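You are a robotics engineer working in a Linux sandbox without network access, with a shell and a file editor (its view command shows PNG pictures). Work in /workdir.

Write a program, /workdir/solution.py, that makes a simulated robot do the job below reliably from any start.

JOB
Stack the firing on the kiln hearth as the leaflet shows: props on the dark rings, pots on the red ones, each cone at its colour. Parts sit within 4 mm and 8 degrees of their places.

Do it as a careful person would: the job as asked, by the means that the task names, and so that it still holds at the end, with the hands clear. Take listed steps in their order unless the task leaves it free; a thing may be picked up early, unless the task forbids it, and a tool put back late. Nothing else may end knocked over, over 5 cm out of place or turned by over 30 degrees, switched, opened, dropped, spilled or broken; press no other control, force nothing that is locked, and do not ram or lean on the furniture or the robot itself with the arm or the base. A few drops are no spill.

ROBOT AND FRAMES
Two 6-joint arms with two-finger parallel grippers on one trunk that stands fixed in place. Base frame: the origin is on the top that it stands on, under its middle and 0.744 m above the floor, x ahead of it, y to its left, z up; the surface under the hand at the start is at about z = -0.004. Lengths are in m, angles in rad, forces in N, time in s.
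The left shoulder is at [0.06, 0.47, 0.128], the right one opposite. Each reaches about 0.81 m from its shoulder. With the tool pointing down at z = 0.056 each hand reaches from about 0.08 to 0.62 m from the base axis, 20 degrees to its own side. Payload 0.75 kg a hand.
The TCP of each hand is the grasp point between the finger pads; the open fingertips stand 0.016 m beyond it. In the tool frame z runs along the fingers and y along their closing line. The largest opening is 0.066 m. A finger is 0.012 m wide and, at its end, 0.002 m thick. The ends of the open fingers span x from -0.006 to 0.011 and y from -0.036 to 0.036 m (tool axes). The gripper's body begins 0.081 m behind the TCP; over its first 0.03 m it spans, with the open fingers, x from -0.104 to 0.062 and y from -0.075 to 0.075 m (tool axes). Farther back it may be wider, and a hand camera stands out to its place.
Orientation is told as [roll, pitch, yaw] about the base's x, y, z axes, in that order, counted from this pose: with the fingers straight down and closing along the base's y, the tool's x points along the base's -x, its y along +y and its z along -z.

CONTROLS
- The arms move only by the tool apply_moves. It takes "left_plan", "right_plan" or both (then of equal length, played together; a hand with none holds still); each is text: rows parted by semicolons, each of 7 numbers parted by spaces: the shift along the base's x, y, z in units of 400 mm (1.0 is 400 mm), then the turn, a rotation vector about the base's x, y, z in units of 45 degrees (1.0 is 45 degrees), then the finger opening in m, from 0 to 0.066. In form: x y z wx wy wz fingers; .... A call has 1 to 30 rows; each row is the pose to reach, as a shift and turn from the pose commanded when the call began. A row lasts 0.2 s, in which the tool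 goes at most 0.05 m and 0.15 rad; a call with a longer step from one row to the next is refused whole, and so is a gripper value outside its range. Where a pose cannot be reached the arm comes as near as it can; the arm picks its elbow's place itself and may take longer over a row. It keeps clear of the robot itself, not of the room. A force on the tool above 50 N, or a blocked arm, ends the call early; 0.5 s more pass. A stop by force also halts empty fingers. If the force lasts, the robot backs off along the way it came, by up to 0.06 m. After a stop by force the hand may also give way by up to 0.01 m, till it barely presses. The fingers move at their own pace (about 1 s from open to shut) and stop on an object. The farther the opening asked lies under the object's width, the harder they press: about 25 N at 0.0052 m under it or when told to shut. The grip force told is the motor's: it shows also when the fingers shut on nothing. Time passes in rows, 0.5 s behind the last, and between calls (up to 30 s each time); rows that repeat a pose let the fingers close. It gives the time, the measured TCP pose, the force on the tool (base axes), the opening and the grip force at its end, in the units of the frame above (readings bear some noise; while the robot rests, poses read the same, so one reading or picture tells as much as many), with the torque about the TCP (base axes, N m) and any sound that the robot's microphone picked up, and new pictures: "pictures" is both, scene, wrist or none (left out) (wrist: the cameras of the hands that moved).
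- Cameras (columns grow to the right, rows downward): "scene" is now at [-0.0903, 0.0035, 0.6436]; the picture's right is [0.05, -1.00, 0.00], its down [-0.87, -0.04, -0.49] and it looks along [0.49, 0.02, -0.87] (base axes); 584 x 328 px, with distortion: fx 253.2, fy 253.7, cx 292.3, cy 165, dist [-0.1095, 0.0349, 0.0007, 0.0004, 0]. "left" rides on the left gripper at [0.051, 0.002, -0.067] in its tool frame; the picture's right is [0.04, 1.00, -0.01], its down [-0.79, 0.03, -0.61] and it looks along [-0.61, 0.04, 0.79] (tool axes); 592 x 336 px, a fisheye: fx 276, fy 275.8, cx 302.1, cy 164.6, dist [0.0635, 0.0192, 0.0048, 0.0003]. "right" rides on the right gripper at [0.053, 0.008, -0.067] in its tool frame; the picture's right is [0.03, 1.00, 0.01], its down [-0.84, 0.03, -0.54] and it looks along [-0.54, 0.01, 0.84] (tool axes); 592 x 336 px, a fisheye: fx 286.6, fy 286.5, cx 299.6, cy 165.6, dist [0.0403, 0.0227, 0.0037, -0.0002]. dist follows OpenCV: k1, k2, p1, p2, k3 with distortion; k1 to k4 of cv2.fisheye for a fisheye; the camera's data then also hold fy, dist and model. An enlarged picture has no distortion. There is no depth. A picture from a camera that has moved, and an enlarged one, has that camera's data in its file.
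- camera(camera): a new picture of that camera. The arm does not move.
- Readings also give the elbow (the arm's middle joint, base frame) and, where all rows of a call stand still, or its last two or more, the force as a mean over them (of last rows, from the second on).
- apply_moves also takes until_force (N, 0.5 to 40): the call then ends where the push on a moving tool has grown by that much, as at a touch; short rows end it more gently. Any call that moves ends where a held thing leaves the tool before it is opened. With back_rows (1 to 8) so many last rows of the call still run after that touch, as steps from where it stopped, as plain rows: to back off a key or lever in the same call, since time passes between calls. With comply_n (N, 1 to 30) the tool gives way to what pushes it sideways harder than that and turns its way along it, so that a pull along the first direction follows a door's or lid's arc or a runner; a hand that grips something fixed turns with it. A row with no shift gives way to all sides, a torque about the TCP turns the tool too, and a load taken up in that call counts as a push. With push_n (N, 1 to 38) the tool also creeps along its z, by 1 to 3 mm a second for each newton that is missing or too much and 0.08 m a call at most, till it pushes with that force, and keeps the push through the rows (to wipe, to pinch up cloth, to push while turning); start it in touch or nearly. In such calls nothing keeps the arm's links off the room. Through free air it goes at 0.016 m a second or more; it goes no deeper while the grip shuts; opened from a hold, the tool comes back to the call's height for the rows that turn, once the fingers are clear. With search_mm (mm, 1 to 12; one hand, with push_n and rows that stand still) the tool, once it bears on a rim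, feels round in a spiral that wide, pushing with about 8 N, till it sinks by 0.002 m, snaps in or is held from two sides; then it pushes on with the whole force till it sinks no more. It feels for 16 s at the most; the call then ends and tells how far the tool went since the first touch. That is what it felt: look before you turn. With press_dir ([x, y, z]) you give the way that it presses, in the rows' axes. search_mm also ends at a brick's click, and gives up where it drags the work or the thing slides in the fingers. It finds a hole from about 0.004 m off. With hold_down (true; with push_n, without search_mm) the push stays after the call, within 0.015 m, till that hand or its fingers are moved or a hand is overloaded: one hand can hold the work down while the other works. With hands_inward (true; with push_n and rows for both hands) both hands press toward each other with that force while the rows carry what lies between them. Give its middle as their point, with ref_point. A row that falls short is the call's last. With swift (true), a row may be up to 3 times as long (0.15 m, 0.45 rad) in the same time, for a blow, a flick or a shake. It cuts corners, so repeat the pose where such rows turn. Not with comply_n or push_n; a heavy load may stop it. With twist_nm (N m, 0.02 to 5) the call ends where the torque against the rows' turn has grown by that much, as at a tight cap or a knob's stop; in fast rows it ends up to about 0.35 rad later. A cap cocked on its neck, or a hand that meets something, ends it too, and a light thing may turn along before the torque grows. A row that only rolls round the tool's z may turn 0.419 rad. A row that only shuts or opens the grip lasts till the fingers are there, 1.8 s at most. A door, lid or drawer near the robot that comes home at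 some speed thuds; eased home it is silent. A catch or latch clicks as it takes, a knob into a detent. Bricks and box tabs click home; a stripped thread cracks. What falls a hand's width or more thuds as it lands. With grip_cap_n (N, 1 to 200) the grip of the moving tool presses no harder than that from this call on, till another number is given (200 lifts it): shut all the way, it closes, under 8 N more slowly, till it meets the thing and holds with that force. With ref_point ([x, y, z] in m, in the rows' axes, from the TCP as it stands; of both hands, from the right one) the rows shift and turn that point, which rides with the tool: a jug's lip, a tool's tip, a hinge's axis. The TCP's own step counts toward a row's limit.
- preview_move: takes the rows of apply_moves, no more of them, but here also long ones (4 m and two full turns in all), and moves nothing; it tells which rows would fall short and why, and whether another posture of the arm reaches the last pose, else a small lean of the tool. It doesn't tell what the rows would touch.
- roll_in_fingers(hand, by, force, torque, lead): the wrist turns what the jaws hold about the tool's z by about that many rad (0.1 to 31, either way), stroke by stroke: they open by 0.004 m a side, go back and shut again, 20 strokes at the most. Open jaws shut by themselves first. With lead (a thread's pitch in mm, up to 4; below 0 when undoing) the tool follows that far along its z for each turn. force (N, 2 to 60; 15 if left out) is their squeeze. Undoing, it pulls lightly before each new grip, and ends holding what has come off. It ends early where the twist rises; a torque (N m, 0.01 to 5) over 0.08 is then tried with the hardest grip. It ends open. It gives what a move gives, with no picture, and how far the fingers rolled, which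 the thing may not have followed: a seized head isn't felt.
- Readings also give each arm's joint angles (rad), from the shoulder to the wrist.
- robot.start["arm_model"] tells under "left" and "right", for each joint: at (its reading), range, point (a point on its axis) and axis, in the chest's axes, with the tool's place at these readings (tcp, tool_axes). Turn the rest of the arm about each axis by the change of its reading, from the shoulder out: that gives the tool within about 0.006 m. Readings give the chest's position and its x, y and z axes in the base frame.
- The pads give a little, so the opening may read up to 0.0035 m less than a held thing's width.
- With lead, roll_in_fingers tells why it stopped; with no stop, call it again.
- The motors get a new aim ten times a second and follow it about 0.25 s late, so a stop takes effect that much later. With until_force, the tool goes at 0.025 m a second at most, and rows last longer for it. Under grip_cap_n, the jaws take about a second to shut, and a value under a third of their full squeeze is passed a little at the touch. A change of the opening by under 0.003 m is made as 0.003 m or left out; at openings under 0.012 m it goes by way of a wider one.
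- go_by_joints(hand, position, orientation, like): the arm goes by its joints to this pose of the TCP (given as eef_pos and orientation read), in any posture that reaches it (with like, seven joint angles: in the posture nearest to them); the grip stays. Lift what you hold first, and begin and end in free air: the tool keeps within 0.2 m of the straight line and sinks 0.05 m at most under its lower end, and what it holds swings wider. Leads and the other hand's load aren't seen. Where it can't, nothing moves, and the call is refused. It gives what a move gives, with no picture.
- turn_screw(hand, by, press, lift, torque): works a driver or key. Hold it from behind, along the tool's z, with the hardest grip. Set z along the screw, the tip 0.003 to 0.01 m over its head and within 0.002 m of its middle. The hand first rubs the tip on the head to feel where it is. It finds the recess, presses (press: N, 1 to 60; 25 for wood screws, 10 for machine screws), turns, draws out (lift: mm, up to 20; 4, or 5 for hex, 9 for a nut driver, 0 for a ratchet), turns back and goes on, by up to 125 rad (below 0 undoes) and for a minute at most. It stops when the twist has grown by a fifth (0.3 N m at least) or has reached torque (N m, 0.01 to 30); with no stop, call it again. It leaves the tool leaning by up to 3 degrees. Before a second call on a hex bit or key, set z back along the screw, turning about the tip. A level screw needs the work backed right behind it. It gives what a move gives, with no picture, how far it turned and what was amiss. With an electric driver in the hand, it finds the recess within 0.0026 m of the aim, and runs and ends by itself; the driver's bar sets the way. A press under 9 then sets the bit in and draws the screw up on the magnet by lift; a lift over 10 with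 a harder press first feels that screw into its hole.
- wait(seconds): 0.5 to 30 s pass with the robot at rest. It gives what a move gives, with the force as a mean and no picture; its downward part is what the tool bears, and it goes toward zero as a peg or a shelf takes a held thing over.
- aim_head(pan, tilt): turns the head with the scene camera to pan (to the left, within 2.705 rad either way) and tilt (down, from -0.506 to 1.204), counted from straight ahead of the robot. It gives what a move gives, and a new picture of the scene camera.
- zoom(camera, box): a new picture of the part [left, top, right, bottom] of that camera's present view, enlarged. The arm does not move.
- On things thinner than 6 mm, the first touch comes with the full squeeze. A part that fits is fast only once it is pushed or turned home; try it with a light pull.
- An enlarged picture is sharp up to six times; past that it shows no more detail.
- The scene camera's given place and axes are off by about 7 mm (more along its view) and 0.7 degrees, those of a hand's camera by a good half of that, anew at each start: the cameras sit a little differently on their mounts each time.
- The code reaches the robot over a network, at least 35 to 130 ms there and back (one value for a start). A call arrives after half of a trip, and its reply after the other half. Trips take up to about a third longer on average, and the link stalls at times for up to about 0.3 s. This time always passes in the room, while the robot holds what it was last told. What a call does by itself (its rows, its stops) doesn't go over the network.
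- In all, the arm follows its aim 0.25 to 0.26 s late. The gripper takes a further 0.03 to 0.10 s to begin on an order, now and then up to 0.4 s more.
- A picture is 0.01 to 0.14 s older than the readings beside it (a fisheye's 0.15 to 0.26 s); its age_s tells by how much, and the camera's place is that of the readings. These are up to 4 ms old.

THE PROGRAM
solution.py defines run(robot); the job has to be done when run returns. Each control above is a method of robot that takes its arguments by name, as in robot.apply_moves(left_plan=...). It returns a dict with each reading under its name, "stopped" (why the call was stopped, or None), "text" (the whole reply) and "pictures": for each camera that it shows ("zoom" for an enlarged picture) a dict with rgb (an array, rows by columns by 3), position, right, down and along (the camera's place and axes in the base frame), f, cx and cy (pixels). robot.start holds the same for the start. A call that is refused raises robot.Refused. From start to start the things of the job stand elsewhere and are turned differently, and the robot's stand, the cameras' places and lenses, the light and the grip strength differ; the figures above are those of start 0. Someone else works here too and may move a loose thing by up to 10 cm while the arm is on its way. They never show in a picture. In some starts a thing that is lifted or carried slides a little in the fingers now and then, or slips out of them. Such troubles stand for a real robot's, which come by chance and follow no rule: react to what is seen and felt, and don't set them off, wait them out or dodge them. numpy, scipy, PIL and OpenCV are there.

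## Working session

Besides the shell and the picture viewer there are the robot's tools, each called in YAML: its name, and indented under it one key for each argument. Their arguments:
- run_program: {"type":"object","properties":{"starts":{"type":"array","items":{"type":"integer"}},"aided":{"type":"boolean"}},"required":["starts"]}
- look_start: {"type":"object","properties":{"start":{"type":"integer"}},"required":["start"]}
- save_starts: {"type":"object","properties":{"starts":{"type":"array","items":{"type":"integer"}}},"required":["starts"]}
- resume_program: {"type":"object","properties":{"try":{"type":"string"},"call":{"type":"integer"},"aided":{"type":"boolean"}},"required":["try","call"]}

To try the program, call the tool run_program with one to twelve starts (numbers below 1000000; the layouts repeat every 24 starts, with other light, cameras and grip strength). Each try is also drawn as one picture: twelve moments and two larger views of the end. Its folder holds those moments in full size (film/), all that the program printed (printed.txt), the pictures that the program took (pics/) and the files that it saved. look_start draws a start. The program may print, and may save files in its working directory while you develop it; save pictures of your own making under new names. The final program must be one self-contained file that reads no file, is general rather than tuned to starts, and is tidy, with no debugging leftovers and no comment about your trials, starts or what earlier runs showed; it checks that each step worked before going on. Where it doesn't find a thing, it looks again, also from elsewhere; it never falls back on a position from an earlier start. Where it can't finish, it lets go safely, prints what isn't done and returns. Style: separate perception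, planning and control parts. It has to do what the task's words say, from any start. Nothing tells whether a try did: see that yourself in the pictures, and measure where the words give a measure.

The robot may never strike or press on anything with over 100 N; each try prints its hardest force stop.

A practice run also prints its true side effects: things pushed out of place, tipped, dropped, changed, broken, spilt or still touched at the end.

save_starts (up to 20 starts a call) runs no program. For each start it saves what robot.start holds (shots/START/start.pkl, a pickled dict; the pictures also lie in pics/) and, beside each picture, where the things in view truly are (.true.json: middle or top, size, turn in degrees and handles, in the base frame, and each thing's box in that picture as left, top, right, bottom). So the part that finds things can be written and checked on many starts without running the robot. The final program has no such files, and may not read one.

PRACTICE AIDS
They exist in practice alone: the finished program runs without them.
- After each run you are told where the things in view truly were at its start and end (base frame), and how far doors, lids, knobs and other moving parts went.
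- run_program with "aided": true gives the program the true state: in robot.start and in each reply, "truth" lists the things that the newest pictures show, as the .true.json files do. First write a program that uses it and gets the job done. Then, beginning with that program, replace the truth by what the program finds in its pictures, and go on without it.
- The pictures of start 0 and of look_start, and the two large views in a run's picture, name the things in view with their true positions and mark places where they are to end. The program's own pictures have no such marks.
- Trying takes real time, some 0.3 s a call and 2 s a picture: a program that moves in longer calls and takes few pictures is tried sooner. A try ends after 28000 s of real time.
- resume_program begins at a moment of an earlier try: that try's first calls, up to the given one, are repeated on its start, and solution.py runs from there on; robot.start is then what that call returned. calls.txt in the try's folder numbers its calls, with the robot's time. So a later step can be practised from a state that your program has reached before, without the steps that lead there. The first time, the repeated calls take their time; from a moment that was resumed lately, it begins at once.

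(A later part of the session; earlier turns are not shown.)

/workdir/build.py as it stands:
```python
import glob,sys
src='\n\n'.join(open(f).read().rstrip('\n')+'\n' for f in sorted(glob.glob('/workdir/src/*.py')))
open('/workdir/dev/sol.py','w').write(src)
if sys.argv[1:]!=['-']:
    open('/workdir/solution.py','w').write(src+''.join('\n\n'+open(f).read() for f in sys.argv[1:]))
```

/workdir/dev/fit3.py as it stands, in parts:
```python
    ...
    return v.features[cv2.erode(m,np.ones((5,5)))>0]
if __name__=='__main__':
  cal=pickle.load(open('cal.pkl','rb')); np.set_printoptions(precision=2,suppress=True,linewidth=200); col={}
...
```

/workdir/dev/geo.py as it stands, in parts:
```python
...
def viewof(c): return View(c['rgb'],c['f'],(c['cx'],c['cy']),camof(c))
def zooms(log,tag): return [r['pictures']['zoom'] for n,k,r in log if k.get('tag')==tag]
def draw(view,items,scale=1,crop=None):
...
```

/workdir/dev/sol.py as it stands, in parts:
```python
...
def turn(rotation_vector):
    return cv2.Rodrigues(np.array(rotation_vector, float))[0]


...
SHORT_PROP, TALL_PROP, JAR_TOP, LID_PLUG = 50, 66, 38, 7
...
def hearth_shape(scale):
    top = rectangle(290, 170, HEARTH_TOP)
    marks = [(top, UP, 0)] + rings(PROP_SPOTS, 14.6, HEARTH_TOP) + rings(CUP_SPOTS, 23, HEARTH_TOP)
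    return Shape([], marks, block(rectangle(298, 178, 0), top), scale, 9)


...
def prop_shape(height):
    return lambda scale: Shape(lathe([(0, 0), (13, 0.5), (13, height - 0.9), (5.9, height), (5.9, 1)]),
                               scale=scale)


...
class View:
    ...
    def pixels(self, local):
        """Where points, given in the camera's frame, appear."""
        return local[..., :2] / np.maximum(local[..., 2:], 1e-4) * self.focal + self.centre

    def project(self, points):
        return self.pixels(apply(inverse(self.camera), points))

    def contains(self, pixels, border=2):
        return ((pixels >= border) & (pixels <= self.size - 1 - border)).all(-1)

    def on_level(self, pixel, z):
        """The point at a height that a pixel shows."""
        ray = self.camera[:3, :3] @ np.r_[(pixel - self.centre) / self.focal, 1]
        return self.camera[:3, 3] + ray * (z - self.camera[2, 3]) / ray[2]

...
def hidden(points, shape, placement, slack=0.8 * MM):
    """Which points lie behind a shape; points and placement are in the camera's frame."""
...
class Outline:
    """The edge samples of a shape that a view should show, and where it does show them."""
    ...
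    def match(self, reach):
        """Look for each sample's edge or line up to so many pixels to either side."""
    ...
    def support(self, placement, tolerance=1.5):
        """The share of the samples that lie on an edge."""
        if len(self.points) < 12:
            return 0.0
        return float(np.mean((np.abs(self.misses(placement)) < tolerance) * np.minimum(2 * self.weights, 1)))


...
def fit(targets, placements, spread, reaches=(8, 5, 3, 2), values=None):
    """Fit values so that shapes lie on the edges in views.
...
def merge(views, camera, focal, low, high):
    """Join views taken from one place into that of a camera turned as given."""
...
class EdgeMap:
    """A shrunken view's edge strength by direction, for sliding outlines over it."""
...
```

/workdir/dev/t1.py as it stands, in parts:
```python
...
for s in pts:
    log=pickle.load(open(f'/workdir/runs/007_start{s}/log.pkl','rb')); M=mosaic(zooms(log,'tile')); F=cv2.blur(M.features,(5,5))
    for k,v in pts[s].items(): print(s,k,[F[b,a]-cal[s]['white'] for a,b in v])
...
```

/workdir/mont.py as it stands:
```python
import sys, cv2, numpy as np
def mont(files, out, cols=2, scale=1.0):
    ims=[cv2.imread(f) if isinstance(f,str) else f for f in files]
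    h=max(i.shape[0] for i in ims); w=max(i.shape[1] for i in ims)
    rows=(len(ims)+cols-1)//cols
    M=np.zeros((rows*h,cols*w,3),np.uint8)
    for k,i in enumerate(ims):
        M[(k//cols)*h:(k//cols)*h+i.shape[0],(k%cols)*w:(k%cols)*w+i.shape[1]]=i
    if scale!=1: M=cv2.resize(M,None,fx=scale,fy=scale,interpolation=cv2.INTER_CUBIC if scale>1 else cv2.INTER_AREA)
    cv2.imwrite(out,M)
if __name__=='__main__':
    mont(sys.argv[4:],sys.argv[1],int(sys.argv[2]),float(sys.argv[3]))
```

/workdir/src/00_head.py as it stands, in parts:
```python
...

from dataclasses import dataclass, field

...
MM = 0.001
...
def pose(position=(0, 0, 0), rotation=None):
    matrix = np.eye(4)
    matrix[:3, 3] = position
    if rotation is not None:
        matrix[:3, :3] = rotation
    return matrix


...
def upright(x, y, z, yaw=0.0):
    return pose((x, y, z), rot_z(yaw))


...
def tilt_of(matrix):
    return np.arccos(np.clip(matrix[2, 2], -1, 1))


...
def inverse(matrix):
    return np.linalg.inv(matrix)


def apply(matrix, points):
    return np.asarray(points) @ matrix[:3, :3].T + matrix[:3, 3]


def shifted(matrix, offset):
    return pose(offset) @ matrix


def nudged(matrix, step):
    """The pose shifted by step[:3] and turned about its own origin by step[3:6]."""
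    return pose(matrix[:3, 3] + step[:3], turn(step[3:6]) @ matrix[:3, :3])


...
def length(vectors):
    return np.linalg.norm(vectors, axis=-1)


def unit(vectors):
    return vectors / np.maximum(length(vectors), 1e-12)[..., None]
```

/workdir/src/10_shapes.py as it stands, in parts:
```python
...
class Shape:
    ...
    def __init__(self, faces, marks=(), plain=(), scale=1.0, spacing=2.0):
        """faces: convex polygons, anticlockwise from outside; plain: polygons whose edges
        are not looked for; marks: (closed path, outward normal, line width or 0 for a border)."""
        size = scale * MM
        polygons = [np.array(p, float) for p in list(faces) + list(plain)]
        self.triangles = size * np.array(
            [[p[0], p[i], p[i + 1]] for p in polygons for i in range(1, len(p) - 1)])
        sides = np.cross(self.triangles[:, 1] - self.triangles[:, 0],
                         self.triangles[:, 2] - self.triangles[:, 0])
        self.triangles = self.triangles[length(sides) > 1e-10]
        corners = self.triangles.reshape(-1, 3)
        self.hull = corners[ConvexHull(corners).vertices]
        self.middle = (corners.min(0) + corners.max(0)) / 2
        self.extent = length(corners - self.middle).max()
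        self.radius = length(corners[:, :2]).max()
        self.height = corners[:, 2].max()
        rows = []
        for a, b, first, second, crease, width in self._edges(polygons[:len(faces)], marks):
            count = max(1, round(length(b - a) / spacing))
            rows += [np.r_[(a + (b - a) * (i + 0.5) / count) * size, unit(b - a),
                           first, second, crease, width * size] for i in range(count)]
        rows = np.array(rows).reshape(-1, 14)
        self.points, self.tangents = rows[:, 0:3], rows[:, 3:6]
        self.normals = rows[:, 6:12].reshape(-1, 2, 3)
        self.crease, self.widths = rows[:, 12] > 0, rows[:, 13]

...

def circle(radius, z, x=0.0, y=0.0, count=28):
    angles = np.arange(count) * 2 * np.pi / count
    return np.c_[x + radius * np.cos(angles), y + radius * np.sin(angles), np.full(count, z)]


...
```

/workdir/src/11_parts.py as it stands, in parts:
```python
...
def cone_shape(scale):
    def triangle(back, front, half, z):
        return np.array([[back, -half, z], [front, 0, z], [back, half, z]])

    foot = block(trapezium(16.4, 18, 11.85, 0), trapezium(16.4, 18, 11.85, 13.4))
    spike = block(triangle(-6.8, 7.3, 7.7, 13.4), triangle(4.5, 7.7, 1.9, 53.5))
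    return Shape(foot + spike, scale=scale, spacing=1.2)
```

View /workdir/pics/m.png

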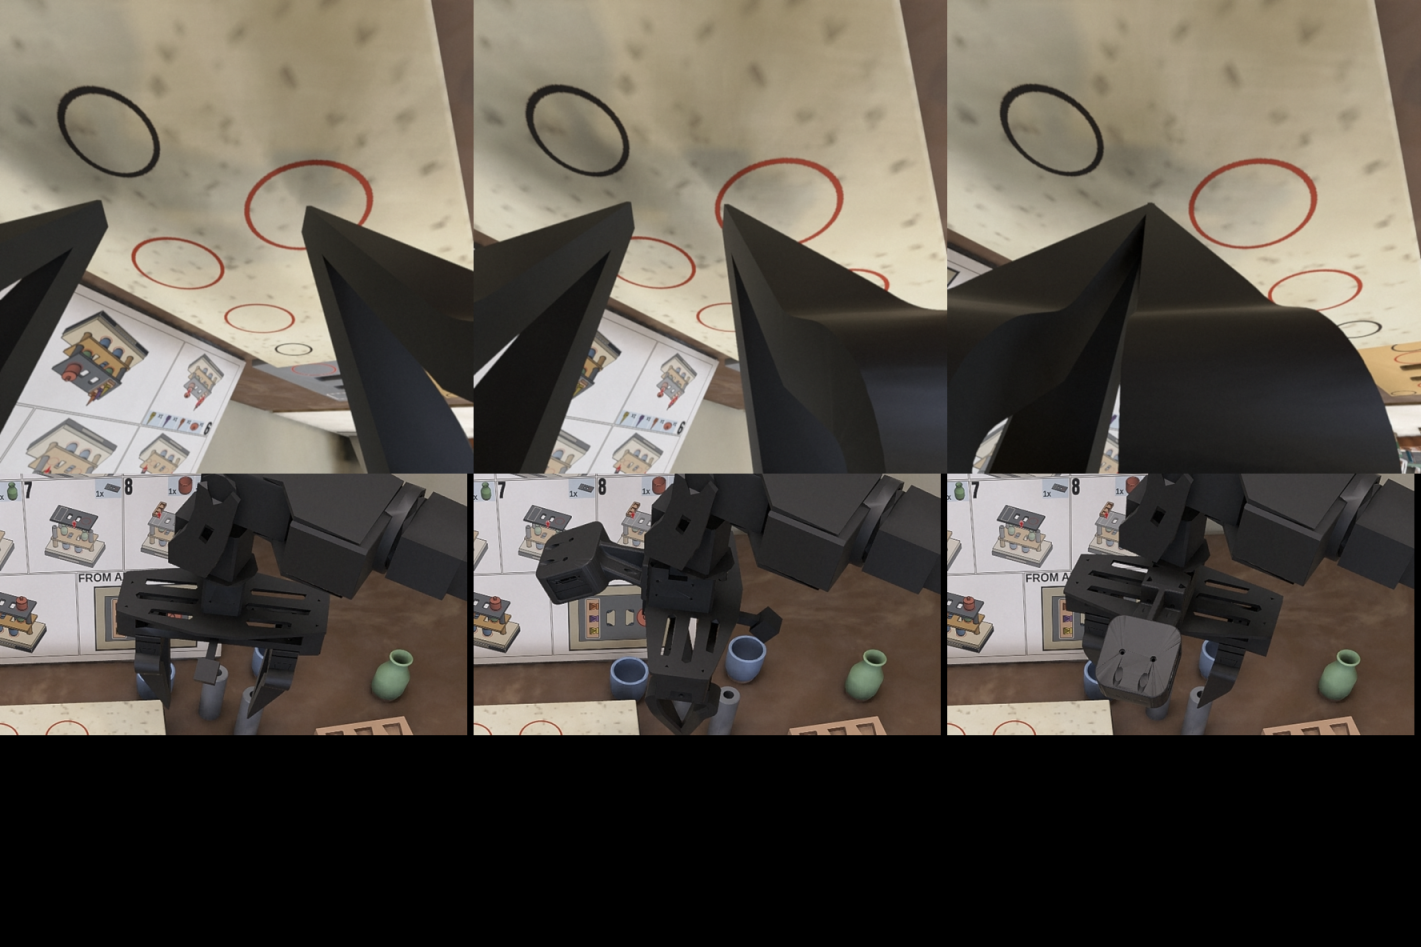

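```bash
cd /workdir && cat > src/12_kinds.py <<'E'
@dataclass(frozen=True, eq=False)
class Kind:
    """A sort of thing. Its colour is given as colour features less those of the hearth's top."""
    name: str
    build: object
    colour: tuple
    count: int = 1
    round: bool = True


HEARTH = Kind('hearth', hearth_shape, (0, 0, 0), round=False)
SHORT = Kind('short prop', prop_shape(SHORT_PROP), (-0.56, 0.13, 0.24), 3)
TALL = Kind('tall prop', prop_shape(TALL_PROP), (-0.8, -0.04, -0.17), 3)
CUP = Kind('cup', cup_shape, (-0.95, -0.17, -0.37), 4)
VASE = Kind('vase', vase_shape, (-0.56, -0.21, -0.02), 2)
JAR = Kind('jar', jar_shape, (-0.93, 0.39, 0.18))
LID = Kind('lid', lid_shape, (-0.41, 0.36, 0.22))
BEIGE = Kind('beige shelf', beige_shelf_shape, (-0.21, 0.13, 0.25), round=False)
GREY = Kind('grey shelf', grey_shelf_shape, (-0.45, -0.04, -0.15), round=False)
HOLDER = Kind('cone holder', holder_shape, (-0.3, 0.15, 0.12), round=False)
CONES = (Kind('orange cone', cone_shape, (-0.55, 0.38, 0.55), round=False),
         Kind('purple cone', cone_shape, (-0.65, 0.2, -0.39), round=False),
         Kind('yellow cone', cone_shape, (-0.45, 0.07, 0.58), round=False))
SHELVES = (BEIGE, GREY)
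SMALL_KINDS = (CUP, VASE, JAR, LID, TALL, SHORT, HOLDER) + CONES


@dataclass(eq=False)
class Thing:
    kind: Kind
    shape: Shape
    pose: np.ndarray
    score: float = 0.0

    @property
    def middle(self):
        return apply(self.pose, self.shape.middle)
E
cat > src/21_finding.py <<'E'
COLOUR_SPREAD = np.float32([0.4, 0.06, 0.1])
LOOKING_DOWN = np.array([[0.0, -1, 0], [-1, 0, 0], [0, 0, -1]])


def likeness(features, colour):
    """From 1 for the very colour down to 0 for quite another."""
    spread = COLOUR_SPREAD * np.float32([1, 1 + abs(colour[1]), 1 + abs(colour[2])])
    return np.exp(-0.5 * (((features - np.float32(colour)) / spread) ** 2).sum(-1) / 1.5)


def silhouette(view, shape, placement):
    """A mask of the shape's hull; the placement is in the camera's frame."""
    mask = np.zeros(view.rgb.shape[:2], np.uint8)
    corners = np.clip(view.pixels(apply(placement, shape.hull)), -2e4, 2e4)
    return cv2.fillConvexPoly(mask, cv2.convexHull(np.int32(np.round(corners))), 1) > 0


def colour_of(view, shape, placement, screens=()):
    """The median colour features of the part of a shape that shows, or None."""
    centres = apply(placement, shape.skin)
    centres = centres[(centres[:, 2] > 0.01) & view.contains(view.pixels(centres))]
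    for screen in [(shape, placement), *screens]:
        centres = centres[~hidden(centres, *screen)]
    if len(centres) < 5:
        return None
    u, v = np.round(view.pixels(centres)).astype(int).T
    return np.median(view.features[v, u], 0)


class Finder:
    """Finds resting things in one view, given that camera's colour of the hearth's top."""

    def __init__(self, view, white):
        self.view, self.white, self.to_camera = view, white, inverse(view.camera)
        self.edge_maps = {}

    def screens(self, things):
        return [(thing.shape, self.to_camera @ thing.pose) for thing in things]

    def pixels_per_metre(self, point):
        return self.view.focal / max(apply(self.to_camera, point)[2], 0.03)

    def slide(self, thing, reach, grain, screens):
        """The thing shifted, at its height and by reach at most, to where its edges fit best."""
        density = self.pixels_per_metre(thing.middle)
        shrink = max(1.0, round(2 * grain * density) / 2)
        if shrink not in self.edge_maps:
            self.edge_maps[shrink] = EdgeMap(self.view, shrink)
        outline = Outline(self.view, thing.shape, self.to_camera @ thing.pose, screens, 130)
        scores, shifts = self.edge_maps[shrink].slide(outline, reach * density)
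        best = np.unravel_index(scores.argmax(), scores.shape)
        middle = self.view.on_level(self.view.project(thing.middle) + shifts[best], thing.middle[2])
        return replace(thing, pose=shifted(thing.pose, middle - thing.middle), score=scores[best])

    def refine(self, thing, reach, screens, depth=3 * MM):
        """The thing fitted to the edges within reach, scored by its edges and its colour."""
        ray = unit(thing.middle - self.view.camera[:3, 3])
        spin = 1e-4 if thing.kind.round and tilt_of(thing.pose) < 0.1 else 0.2

        def moved(values):
            return nudged(thing.pose, np.r_[np.r_[values[:2], 0] + values[2] * ray, 0, 0, values[3]])

        first = max(reach * self.pixels_per_metre(thing.middle), 3)
        values, _, (outline,) = fit([(self.view, thing.shape, screens)], lambda v: [self.to_camera @ moved(v)],
                                    [0.02, 0.02, depth, spin], np.geomspace(first, 2, 4))
        placement = self.to_camera @ moved(values)
        colour = colour_of(self.view, thing.shape, placement, screens)
        score = 0.0
        if colour is not None:
            agreement = 1.0 if self.white is None else likeness(colour - self.white, thing.kind.colour)
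            tolerance = max(1.0, 0.6 * MM * self.pixels_per_metre(thing.middle))
            score = outline.support(placement, tolerance) * min(1, 2.5 * agreement, 3 * outline.exposure)
        return replace(thing, pose=moved(values * [1, 1, 0, 1]), score=score)

    def near(self, guesses, reach, others=(), depth=3 * MM):
        """The best match for one of several guesses at a thing, each shifted by reach at most."""
        screens, extent = self.screens(others), guesses[0].shape.extent
        grain = 0.7 * MM + extent / 45
        found = sorted((self.slide(guess, reach, grain, screens) for guess in guesses), key=lambda t: -t.score)
        found = [self.slide(thing, 4 * grain, grain, screens) for thing in found[:1 + len(found) // 5][:4]]
        return max((self.refine(thing, 3 * grain, screens, depth) for thing in found), key=lambda t: t.score)

    def seeds(self, kind, height, count):
        """Points at a height where the picture has a patch of the kind's colour."""
        small = cv2.resize(self.view.features, None, fx=0.25, fy=0.25, interpolation=cv2.INTER_AREA)
        table = np.median(small.reshape(-1, 3)[small[..., 0].ravel() > 3], 0)
        own = likeness(small - self.white, kind.colour)
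        own *= 1 - np.exp(-0.5 * (((small - table) / np.float32([0.25, 0.06, 0.1])) ** 2).sum(-1))
        size = 6 * MM * self.view.focal / (self.view.camera[2, 3] - height) / 4
        patches = cv2.GaussianBlur(own, (0, 0), size) - cv2.GaussianBlur(own, (0, 0), 5 * size)
        points = []
        while len(points) < count and patches.max() > 0.08:
            v, u = np.unravel_index(patches.argmax(), patches.shape)
            cv2.circle(patches, (int(u), int(v)), int(5 * size), 0, -1)
            point = self.view.on_level(np.array([u, v]) * 4 + 1.5, height)
            if on_open_table(point):
                points.append(point)
        return points


def on_open_table(point):
    """Whether a point lies over the table, and not over the robot's own feet."""
    x, y = point[0], abs(point[1])
    return -0.12 < x < 0.75 and y < 0.64 and np.hypot(x, y) > 0.05 and not (x < 0.13 and y > 0.36)


def standing(kind, shape, point, z):
    """Guesses at a thing that stands upright at a point, one for each way it may be turned."""
    count = 1 if kind.round else int(12 + 350 * shape.radius)
    return [Thing(kind, shape, upright(*point[:2], z, 2 * np.pi * i / count)) for i in range(count)]


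def overlap(first, second):
    """Whether two finds claim the same room."""
    return any(a.shape.distance(apply(inverse(a.pose), b.middle[None]))[0] < 5 * MM
               for a, b in ((first, second), (second, first)))


def find_hearth(view):
    """The hearth, the size of all things against their nominal one, and the hearth's colour."""
    finder = Finder(view, None)
    trials = [(finder.near(standing(HEARTH, hearth_shape(scale), (0.36, 0), 0), 0.25, depth=0.03), scale)
              for scale in (0.92, 0.97, 1.02, 1.07)]
    rough, scale = max(trials, key=lambda trial: trial[0].score)

    def moved(values):
        return nudged(rough.pose, [*values[:2], 0, 0, 0, values[2]])

    def placements(values):
        return [finder.to_camera @ moved(values) @ np.diag([1 + values[3]] * 3 + [1])]

    values, _, _ = fit([(view, rough.shape, ())], placements, [0.02, 0.02, 0.1, 0.05], (10, 6, 4, 3))
    scale *= 1 + values[3]
    hearth = Thing(HEARTH, hearth_shape(scale), moved(values), rough.score)
    return hearth, scale, colour_of(view, hearth.shape, finder.to_camera @ hearth.pose)


def find_small_things(finder, shapes, table, known, wanted):
    """Up to wanted[kind] things of each kind that stand on the table and are not yet known."""
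    finds = []
    for kind, count in wanted.items():
        shape = shapes[kind]
        for point in finder.seeds(kind, table + shape.height / 2, 2 * count + 6):
            guesses = standing(kind, shape, point, table)
            if any(overlap(guesses[0], thing) for thing in known):
                continue
            finds.append(finder.near(guesses, 0.8 * shape.extent, known))
            good = [find for find in finds if find.kind is kind and find.score > 0.75]
            if count == 1 and good:
                break
    things = []
    for find in sorted(finds, key=lambda thing: -thing.score):
        room = sum(thing.kind is find.kind for thing in things) < wanted[find.kind]
        if room and find.score > 0.4 and not any(overlap(find, thing) for thing in things + known):
            things.append(find)
    return things, finds
E
python3 - <<'E'
import re
p='/workdir/src/10_shapes.py'; s=open(p).read()
s=s.replace("""        self.triangles = self.triangles[length(sides) > 1e-10]
        corners = self.triangles.reshape(-1, 3)
        self.hull = corners[ConvexHull(corners).vertices]
""","""        self.skin = scatter(self.triangles, length(sides), 160)
        self.triangles = self.triangles[length(sides) > 1e-10]
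        corners = self.triangles.reshape(-1, 3)
        hull = ConvexHull(corners)
        self.hull, self.planes = corners[hull.vertices], np.unique(hull.equations.round(5), axis=0)
""")
s=s.replace("""

def circle(""",'''
    def distance(self, points):
        """About how far points, given in the shape's frame, lie outside its hull."""
        return (points @ self.planes[:, :3].T + self.planes[:, 3]).max(-1)


def scatter(triangles, areas, count):
    """Points spread evenly over triangles."""
    steps = np.arange(count) + 0.5
    a, b, c = np.moveaxis(triangles[np.searchsorted(np.cumsum(areas) / areas.sum(), steps / count)], 1, 0)
    outward, sideways = np.sqrt(steps * 0.7549 % 1)[:, None], (steps * 0.5698 % 1)[:, None]
    return a + outward * (b - a + sideways * (c - b))


def circle(''')
open(p,'w').write(s)
p='/workdir/src/00_head.py'; s=open(p).read(); s=s.replace('dataclass, field','dataclass, replace'); open(p,'w').write(s)
E
python3 build.py - ; cat > dev/t2.py <<'E'
from geo import *; import sys,time
sys.path.append('..'); from mont import mont
np.set_printoptions(precision=2,suppress=True,linewidth=200)
def show(M,things,scale=1):
    Ci=inverse(M.camera); it=[(Outline(M,t.shape,Ci@t.pose).match(2),Ci@t.pose) for t in things]; im=draw(M,it,scale)
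    for t in things: cv2.putText(im,'%s %.2f'%(t.kind.name[:7],t.score),tuple((M.project(t.middle)*scale+[15,-15]).astype(int)),0,0.6,(255,255,255),1,cv2.LINE_AA)
    return im
if __name__=='__main__':
  ims=[]; out={}
  for s in map(int,sys.argv[1:]):
    log=pickle.load(open(f'/workdir/runs/007_start{s}/log.pkl','rb')); V=[viewof(c) for c in zooms(log,'tile')]; t0=time.time()
    c=V[0].camera[:3,3]; M=merge(V,pose(c,LOOKING_DOWN),750,np.array([c[1]-0.66,c[0]-0.8])/c[2],np.array([c[1]+0.66,c[0]+0.1])/c[2])
    H,sc,white=find_hearth(M); t1=time.time(); F=Finder(M,white); shapes={k:k.build(sc) for k in SHELVES+SMALL_KINDS}
    big=[H]+[F.near(standing(k,shapes[k],(0.35,0.1),0.014),0.5,depth=0.01) for k in SHELVES]; t2=time.time()
    th,finds=find_small_things(F,shapes,0,big,{k:k.count for k in SMALL_KINDS})
    rej=[f for f in finds if not any(overlap(f,t) for t in th)]
    print(s,'%.3f'%sc,len(th),'t %.1f %.1f %.1f'%(t1-t0,t2-t1,time.time()-t2),np.array([t.score for t in big]),[(t.kind.name,round(float(t.score),2)) for t in th[-3:]],'rej',[(t.kind.name,round(float(t.score),2)) for t in rej if t.score>0.3])
    ims.append(show(M,big+th)[100:]); out[s]=[(t.kind.name,t.pose,t.score,colour_of(M,t.shape,F.to_camera@t.pose)-white) for t in big+th],sc,V[0].camera
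    cv2.imwrite(f'/workdir/pics/det{s}.png',ims[-1])
  pickle.dump(out,open('det.pkl','wb'))
E
cd dev; python3 t2.py 0 1 2 3 4 5 6 7 8 9 10 11
```

```text
0 0.941 17 t 1.2 0.9 1.7 [0.93 0.89 0.86] [('cup', 0.56), ('vase', 0.55), ('purple cone', 0.5)] rej [('tall prop', 0.35), ('tall prop', 0.38), ('tall prop', 0.35)]
1 1.060 18 t 1.1 0.7 2.2 [0.9  0.9  0.83] [('orange cone', 0.53), ('vase', 0.51), ('vase', 0.44)] rej [('tall prop', 0.31), ('tall prop', 0.4), ('short prop', 0.46)]
2 0.994 18 t 1.2 0.8 2.7 [0.94 0.9  0.98] [('lid', 0.54), ('cone holder', 0.54), ('vase', 0.51)] rej [('lid', 0.43), ('lid', 0.52), ('tall prop', 0.38), ('tall prop', 0.4), ('tall prop', 0.37), ('short prop', 0.33), ('short prop', 0.34)]
3 0.903 18 t 1.2 0.9 2.3 [0.92 0.63 0.57] [('yellow cone', 0.59), ('purple cone', 0.54), ('vase', 0.48)] rej [('tall prop', 0.4), ('tall prop', 0.45)]
4 1.046 17 t 1.2 0.8 1.7 [0.91 0.35 0.27] [('short prop', 0.44), ('cone holder', 0.43), ('short prop', 0.42)] rej [('jar', 0.37), ('lid', 0.31), ('lid', 0.31), ('tall prop', 0.35), ('tall prop', 0.35)]
5 0.935 18 t 1.1 0.9 1.7 [0.92 0.98 0.96] [('purple cone', 0.6), ('yellow cone', 0.59), ('vase', 0.55)] rej [('tall prop', 0.33), ('tall prop', 0.39), ('tall prop', 0.48), ('short prop', 0.43), ('short prop', 0.32)]
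6 1.052 18 t 1.1 0.8 2.3 [0.67 0.57 0.32] [('vase', 0.61), ('orange cone', 0.56), ('vase', 0.52)] rej [('tall prop', 0.31), ('tall prop', 0.31), ('tall prop', 0.31), ('tall prop', 0.31), ('short prop', 0.31)]
7 0.920 18 t 1.2 0.9 2.0 [0.92 0.39 0.93] [('orange cone', 0.59), ('vase', 0.55), ('vase', 0.5)] rej [('tall prop', 0.48), ('tall prop', 0.38)]
8 0.944 18 t 1.1 0.8 1.9 [0.9  0.93 0.9 ] [('vase', 0.55), ('vase', 0.53), ('short prop', 0.45)] rej [('short prop', 0.31), ('short prop', 0.41), ('short prop', 0.35), ('short prop', 0.38), ('short prop', 0.41), ('short prop', 0.4), ('yellow cone', 0.32)]
9 1.024 18 t 1.1 0.8 1.7 [0.86 0.94 0.  ] [('vase', 0.58), ('jar', 0.56), ('vase', 0.43)] rej [('jar', 0.34), ('tall prop', 0.32), ('tall prop', 0.34), ('short prop', 0.37), ('short prop', 0.33), ('short prop', 0.34)]
10 1.032 18 t 1.2 0.8 2.1 [0.88 0.89 0.84] [('purple cone', 0.57), ('vase', 0.57), ('vase', 0.55)] rej [('tall prop', 0.41), ('tall prop', 0.4), ('tall prop', 0.35), ('tall prop', 0.34), ('tall prop', 0.3)]
11 0.936 18 t 1.1 0.9 1.5 [0.93 0.55 0.93] [('yellow cone', 0.55), ('vase', 0.52), ('vase', 0.51)] rej [('cup', 0.39), ('cup', 0.39), ('tall prop', 0.46), ('tall prop', 0.36), ('tall prop', 0.3), ('tall prop', 0.4), ('short prop', 0.3), ('short prop', 0.34), ('short prop', 0.34)]
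```

```bash
cd /workdir && python3 mont.py pics/m.png 1 0.9 pics/det4.png pics/det7.png
```

```text
(no output)
```

View /workdir/pics/m.png

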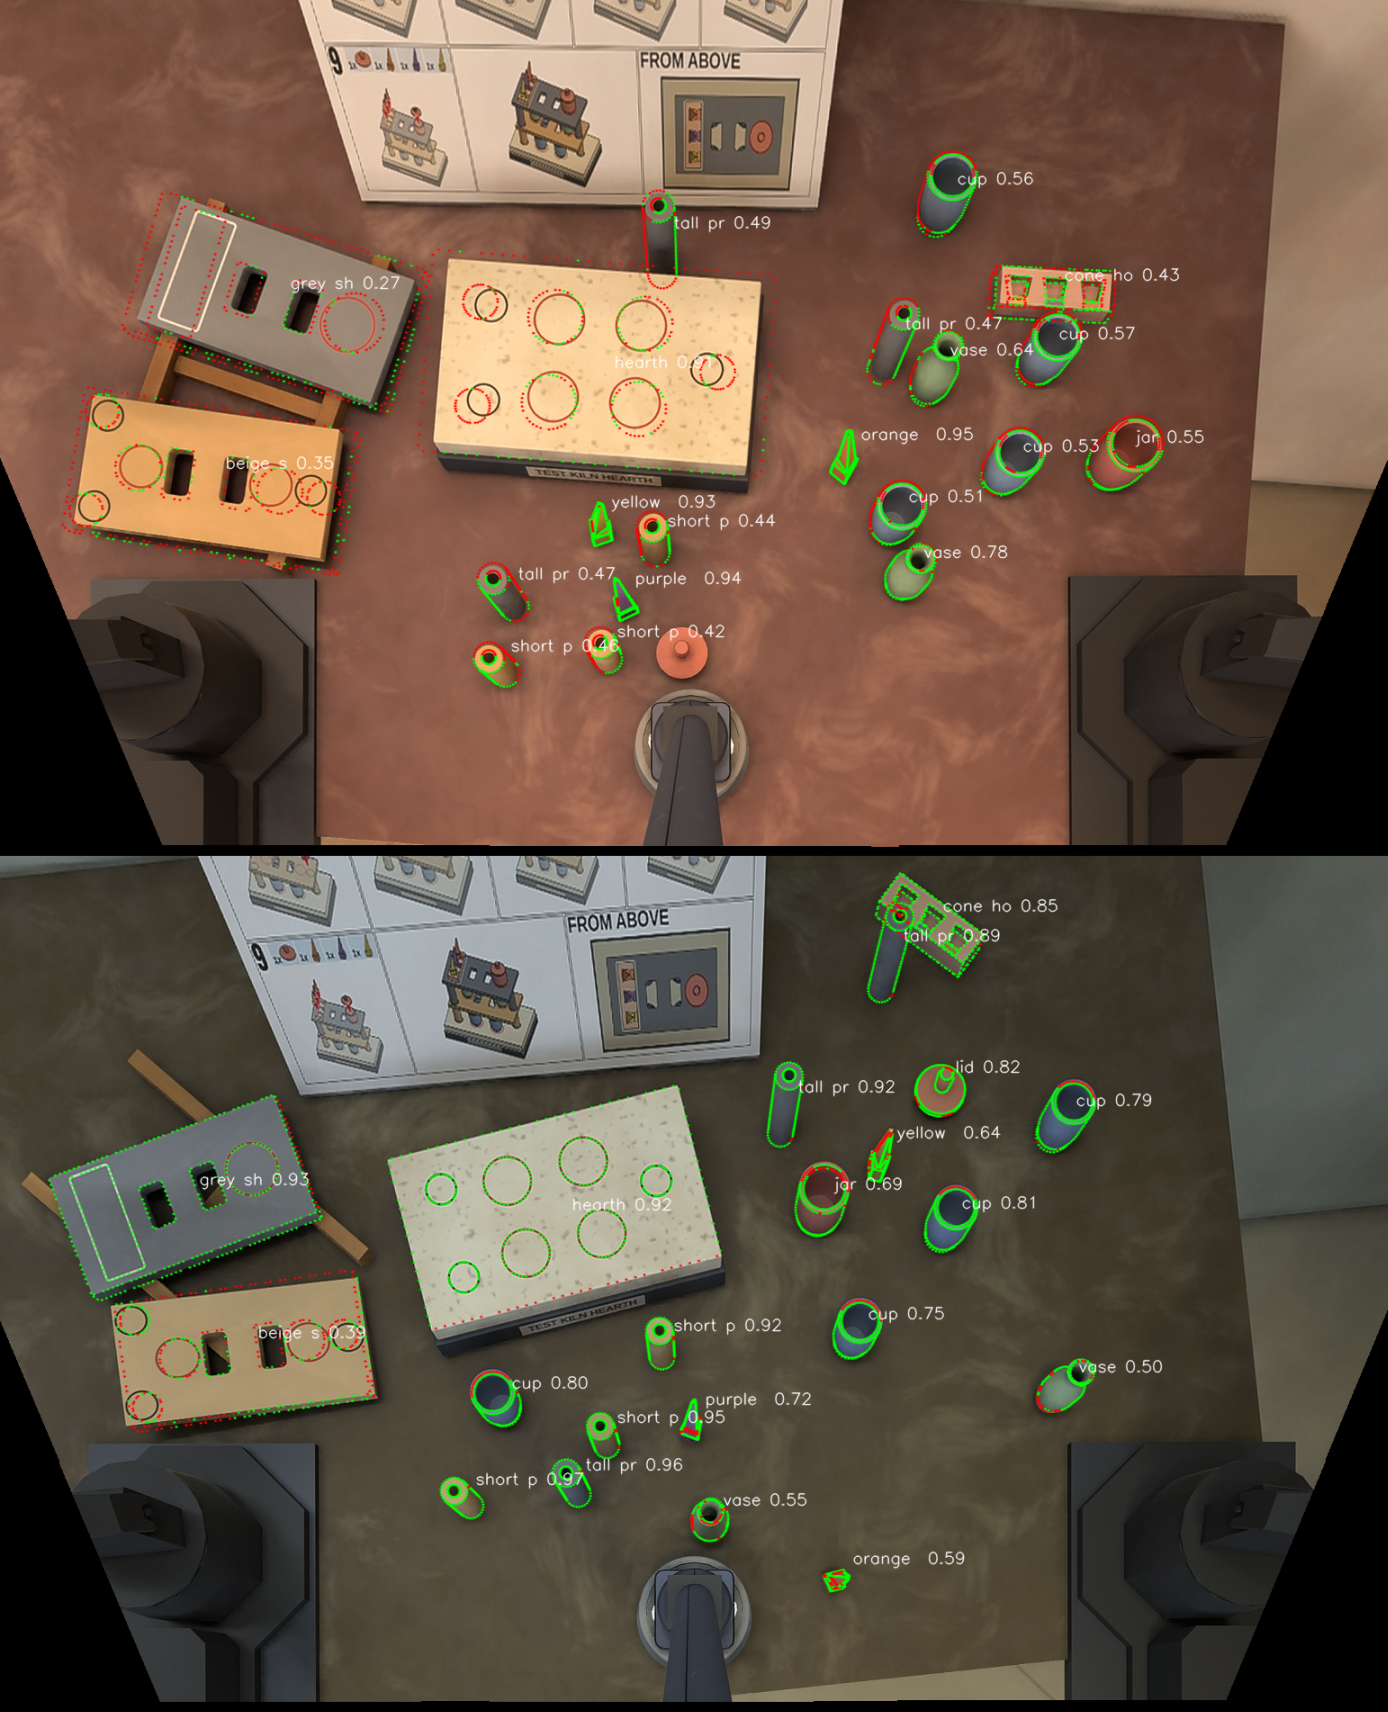

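```bash
cd /workdir && python3 - <<'E'
p='/workdir/src/21_finding.py'; s=open(p).read()
s=s.replace("pose=moved(values * [1, 1, 0, 1]), score=score","pose=moved(values), score=score")
s=s.replace("np.geomspace(first, 2, 4))","np.geomspace(first, 2, 5))")
s=s.replace("""        found = [self.slide(thing, 4 * grain, grain, screens) for thing in found[:1 + len(found) // 5][:4]]
        return max((self.refine(thing, 3 * grain, screens, depth) for thing in found), key=lambda t: t.score)
""","""        turns = [0] if len(guesses) == 1 else np.array([-1, 0, 1]) * 2 * np.pi / max(len(guesses), 16) / 3
        found = [best(self.slide(replace(thing, pose=nudged(thing.pose, [0, 0, 0, 0, 0, angle])),
                                 4 * grain, 0.7 * grain, screens) for angle in turns)
                 for thing in found[:1 + len(found) // 5][:4]]
        return best(self.refine(thing, 2.5 * grain, screens, depth) for thing in found)

    def levelled(self, thing, z):
        \"\"\"The thing moved along its line of sight to a height.\"\"\"
        middle = self.view.on_level(self.view.project(thing.middle), thing.middle[2] + z - thing.pose[2, 3])
        return replace(thing, pose=shifted(thing.pose, middle - thing.middle))
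""")
s=s.replace("best = np.unravel_index","peak = np.unravel_index").replace("shifts[best]","shifts[peak]").replace("scores[best]","scores[peak]")
s=s.replace("class Finder:",'''def best(things):
    return max(things, key=lambda thing: thing.score)


class Finder:''')
a=s.index("    trials = [(finder.near"); b=s.index("def find_small_things")
s=s[:a]+'''    sizes = {hearth_shape(scale): scale for scale in (0.92, 0.97, 1.02, 1.07)}
    hearth = best(finder.near(standing(HEARTH, shape, (0.36, 0), 0), 0.25, depth=0.03) for shape in sizes)
    eye = view.camera[:3, 3]
    stretch = eye[2] / (eye[2] - hearth.pose[2, 3])
    scale = sizes[hearth.shape] * stretch
    hearth = replace(hearth, shape=hearth_shape(scale),
                     pose=shifted(hearth.pose, (hearth.pose[:3, 3] - eye) * (stretch - 1)))
    return hearth, scale, colour_of(view, hearth.shape, finder.to_camera @ hearth.pose)


'''+s[b:]
open(p,'w').write(s)
p='/workdir/src/11_parts.py'; s=open(p).read(); s=s.replace("foot + spike, scale=scale,","foot + spike, scale=scale * 1.09,"); open(p,'w').write(s)
p='/workdir/dev/t2.py'; s=open(p).read()
s=s.replace("t1=time.time(); F=","""t1=time.time()
    def level(M,things):
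        def cam(x): return pose(things[0].middle)@pose((0,0,0),turn([x[0],x[1],0]))@pose(-things[0].middle)@M.camera
        def P(x): return [nudged(t.pose,[x[2+3*i],x[3+3*i],0,0,0,x[4+3*i]]) for i,t in enumerate(things)]
        fn=lambda x:[inverse(cam(x))@p for p in P(x)]
        x,_,_=fit([(M,t.shape,()) for t in things],fn,[.02,.02]+[v for t in things for v in(.01,.01,1e-4 if t.kind.round else .05)],(4,3,2))
        for t,p in zip(things,P(x)): t.pose=p
        M.camera=cam(x)
    level(M,[H]); F=""")
open(p,'w').write(s)
E
python3 build.py -; cd dev; python3 t2.py 0 1 2 3 4 5 6 7 8 9 10 11; cat fit2.py
```

```text
0 0.941 18 t 1.2 0.9 1.6 [0.93 0.95 0.93] [('jar', 0.6), ('vase', 0.5), ('tall prop', 0.43)] rej [('tall prop', 0.42), ('tall prop', 0.39)]
1 1.059 18 t 1.1 0.9 1.6 [0.9  0.97 0.94] [('jar', 0.64), ('vase', 0.48), ('vase', 0.44)] rej [('tall prop', 0.32), ('tall prop', 0.52), ('short prop', 0.4), ('short prop', 0.42), ('short prop', 0.4), ('short prop', 0.44)]
2 1.050 18 t 1.2 0.9 1.8 [0.91 0.93 0.98] [('cup', 0.57), ('vase', 0.55), ('vase', 0.48)] rej [('tall prop', 0.38), ('tall prop', 0.47), ('tall prop', 0.31), ('short prop', 0.36), ('short prop', 0.38)]
3 0.903 18 t 1.2 1.0 1.8 [0.92 0.62 0.54] [('jar', 0.66), ('vase', 0.63), ('vase', 0.62)] rej [('tall prop', 0.4), ('tall prop', 0.42), ('tall prop', 0.39), ('short prop', 0.41), ('short prop', 0.34), ('short prop', 0.3), ('short prop', 0.41)]
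4 0.958 18 t 1.2 0.9 1.5 [0.9  0.97 0.94] [('jar', 0.59), ('vase', 0.57), ('vase', 0.49)] rej [('tall prop', 0.36), ('tall prop', 0.39), ('tall prop', 0.34)]
5 0.934 18 t 1.3 1.0 2.4 [0.92 0.98 0.97] [('jar', 0.59), ('vase', 0.56), ('vase', 0.54)] rej [('tall prop', 0.37), ('tall prop', 0.46), ('short prop', 0.43), ('short prop', 0.33)]
6 1.051 18 t 1.2 0.9 2.0 [0.67 0.91 0.39] [('jar', 0.64), ('vase', 0.5), ('vase', 0.48)] rej [('tall prop', 0.32), ('tall prop', 0.36), ('tall prop', 0.33)]
7 0.919 18 t 1.3 1.0 1.7 [0.92 0.44 0.93] [('jar', 0.69), ('vase', 0.55), ('vase', 0.5)] rej [('tall prop', 0.34), ('tall prop', 0.53), ('tall prop', 0.39), ('short prop', 0.31)]
8 0.944 18 t 1.3 1.0 1.5 [0.9  0.93 0.92] [('vase', 0.56), ('vase', 0.54), ('short prop', 0.44)] rej [('cup', 0.31), ('tall prop', 0.35), ('short prop', 0.42), ('short prop', 0.34), ('short prop', 0.31), ('short prop', 0.42), ('short prop', 0.39)]
9 1.024 18 t 1.7 1.0 1.8 [0.86 0.94 0.  ] [('jar', 0.6), ('vase', 0.55), ('vase', 0.54)] rej [('cup', 0.34), ('cup', 0.35), ('jar', 0.34), ('tall prop', 0.31), ('tall prop', 0.35), ('short prop', 0.33), ('short prop', 0.34), ('short prop', 0.36)]
10 1.031 18 t 1.3 1.0 1.8 [0.88 0.99 0.99] [('jar', 0.6), ('vase', 0.53), ('vase', 0.5)] rej [('cup', 0.33), ('tall prop', 0.57), ('tall prop', 0.39), ('tall prop', 0.42)]
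11 0.936 18 t 1.3 1.0 1.9 [0.93 0.54 0.98] [('jar', 0.62), ('vase', 0.52), ('vase', 0.47)] rej [('cup', 0.34), ('cup', 0.33), ('tall prop', 0.49), ('tall prop', 0.36), ('tall prop', 0.38), ('tall prop', 0.4), ('tall prop', 0.37), ('short prop', 0.32), ('short prop', 0.31), ('short prop', 0.33), ('short prop', 0.36), ('short prop', 0.33)]
from geo import *; import sys; sys.path.insert(0,'..'); from mont import mont
log=pickle.load(open('/workdir/runs/008_start0/log.pkl','rb')); sc=0.975
L=[('cone',i,cone,[0.247,-0.365],np.pi) for i in range(3)]+[('cup',0,cone,[0.226,-0.035],0),('holder',0,holder2,[0.425,-0.29],np.pi),('jar',0,jar,[.355,-.283],0),('lid',0,lid,[.294,-.169],0),('vase',0,vase,[.503,-.336],0),('cup',0,cup,[.25,-.086],0),('prop',0,tall,[.442,-.166],0),(None,1,holder2,[0.425,-0.29],np.pi)]
log4=pickle.load(open('/workdir/runs/004_start0/log.pkl','rb'))
groups=[]
for tag,i,b,xy,yaw in L:
    v=viewof(zooms(log,tag)[i] if tag else log4[-1][2]['pictures']['zoom']); em=EdgeMap(v,5); shp=b(G); off=np.zeros(3); dy=0
    for reach in(200,30,20):
        hyp=[(z,y) for z in np.linspace(-0.012,0.012,7) for y in(np.arange(-30,31,6)*DEG if b in(cone,holder2) else[0])]
        mk=lambda z,y:(lambda T:shifted(T,off+unit(T[:3,3]+off)*z))(inverse(v.camera)@upright(*xy,-0.004,yaw+y)@S(sc))
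        s_,T,sh=coarse(em,shp,[mk(*h) for h in hyp],reach); d=np.r_[sh/v.focal*apply(T,shp.middle)[2],0]; off=off+d; T=shifted(T,d)
    gr=dict(items=[(v,b)],fn=lambda x,T=T:[nudged(T,x)],spread=np.array([.01]*3+[.08]*3))
    gr['x'],_,_=fit([(v,shp,())],gr['fn'],gr['spread'],(25,20,15,15,10)); groups.append(gr)
keys=[k for k in G if k[1:2]=='_' and k not in('p_h','p_t','c_r','j_r','v_r','l_r','k_b','h_l','c_h','j_h','v_h','l_h')]
g=geofit(G,keys,groups,iters=(20,15,12,8,6,4,3,3),sig=2.0); pickle.dump(g,open('g.pkl','wb'))
mont([draw(gr['items'][0][0],[(gr['O'][0],gr['fn'](gr['x'])[0])]) for gr in groups],'../pics/m.png',4,0.75)
```

```bash
cd /workdir && python3 - <<'E'
import cv2; from mont import mont
mont([cv2.imread(f'pics/det{s}.png')[130:700,:900] for s in (3,6,7,11)],'pics/m.png',2,1)
E
```

```text
(no output)
```

View /workdir/pics/m.png

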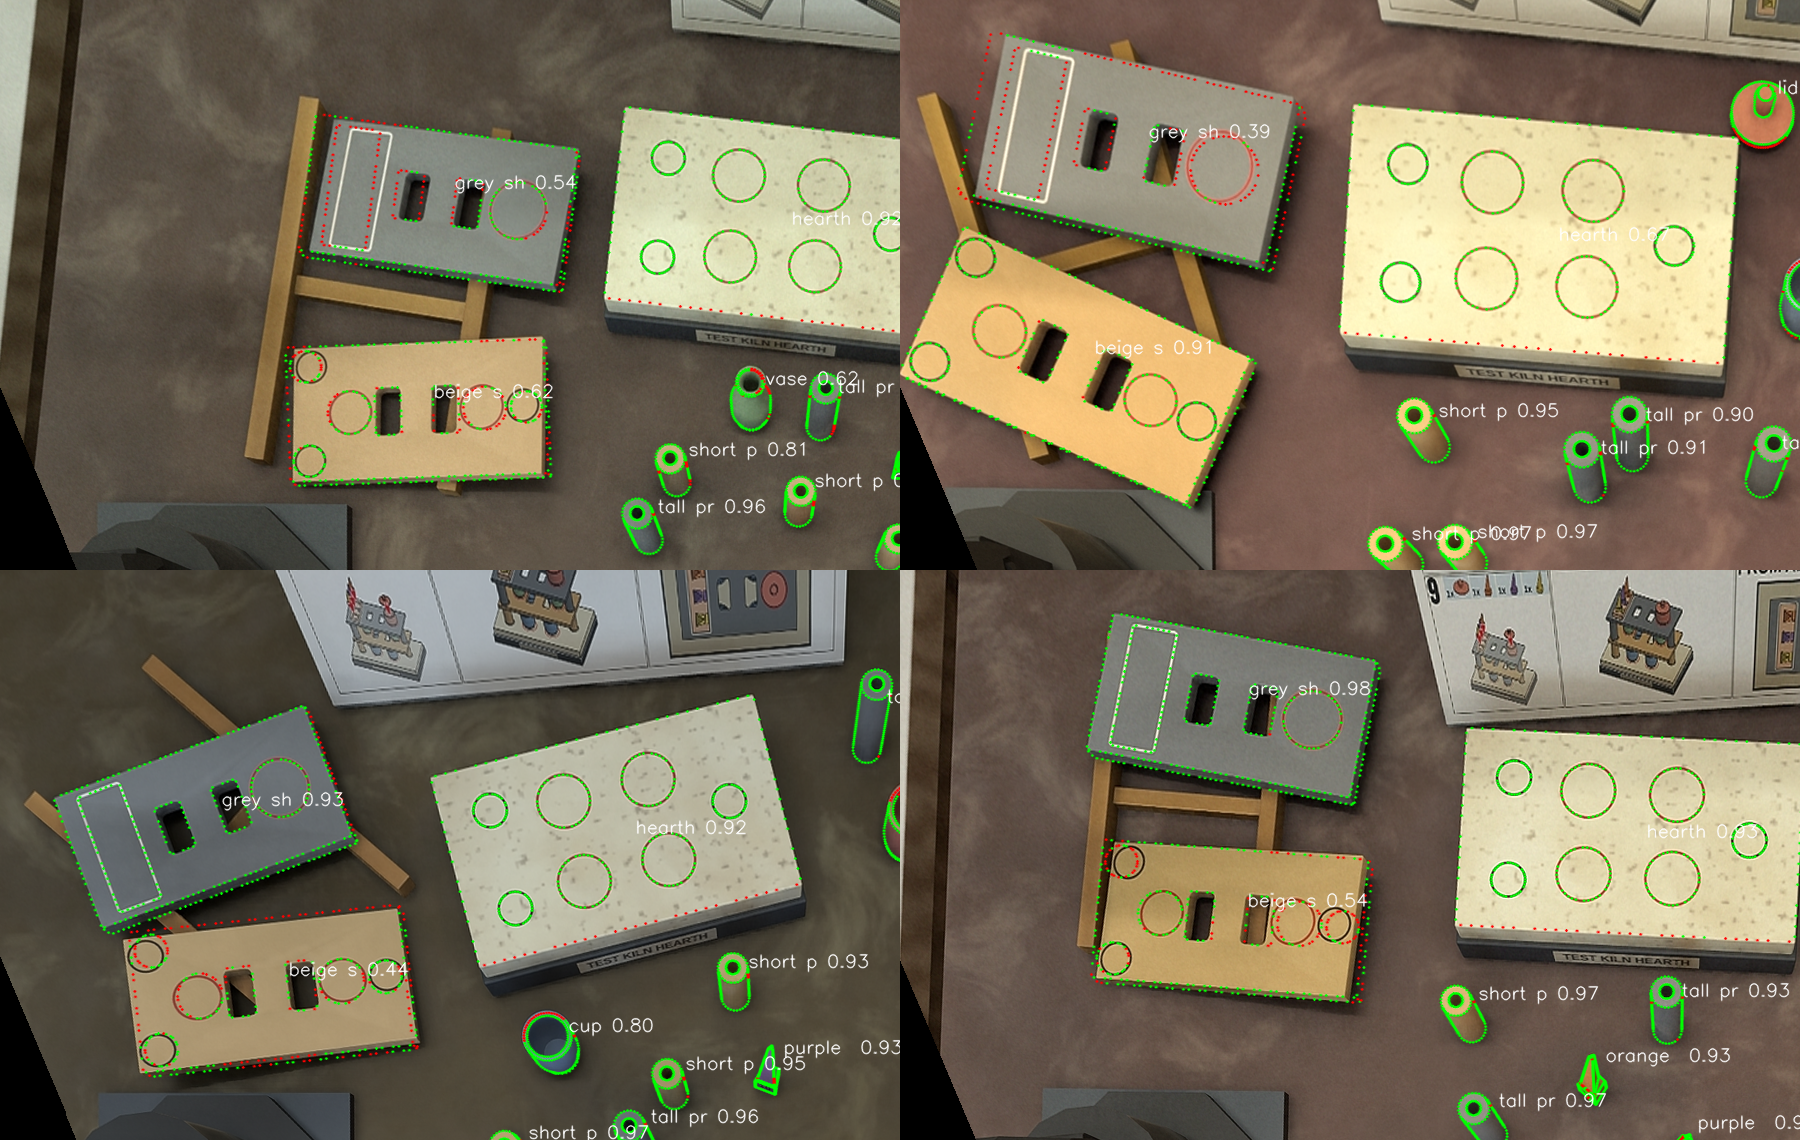

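```bash
cd /workdir && python3 mont.py pics/m.png 3 0.85 runs/008_start0/pics/{026,029,033,036,022,011}_zoom.png
```

```text
(no output)
```

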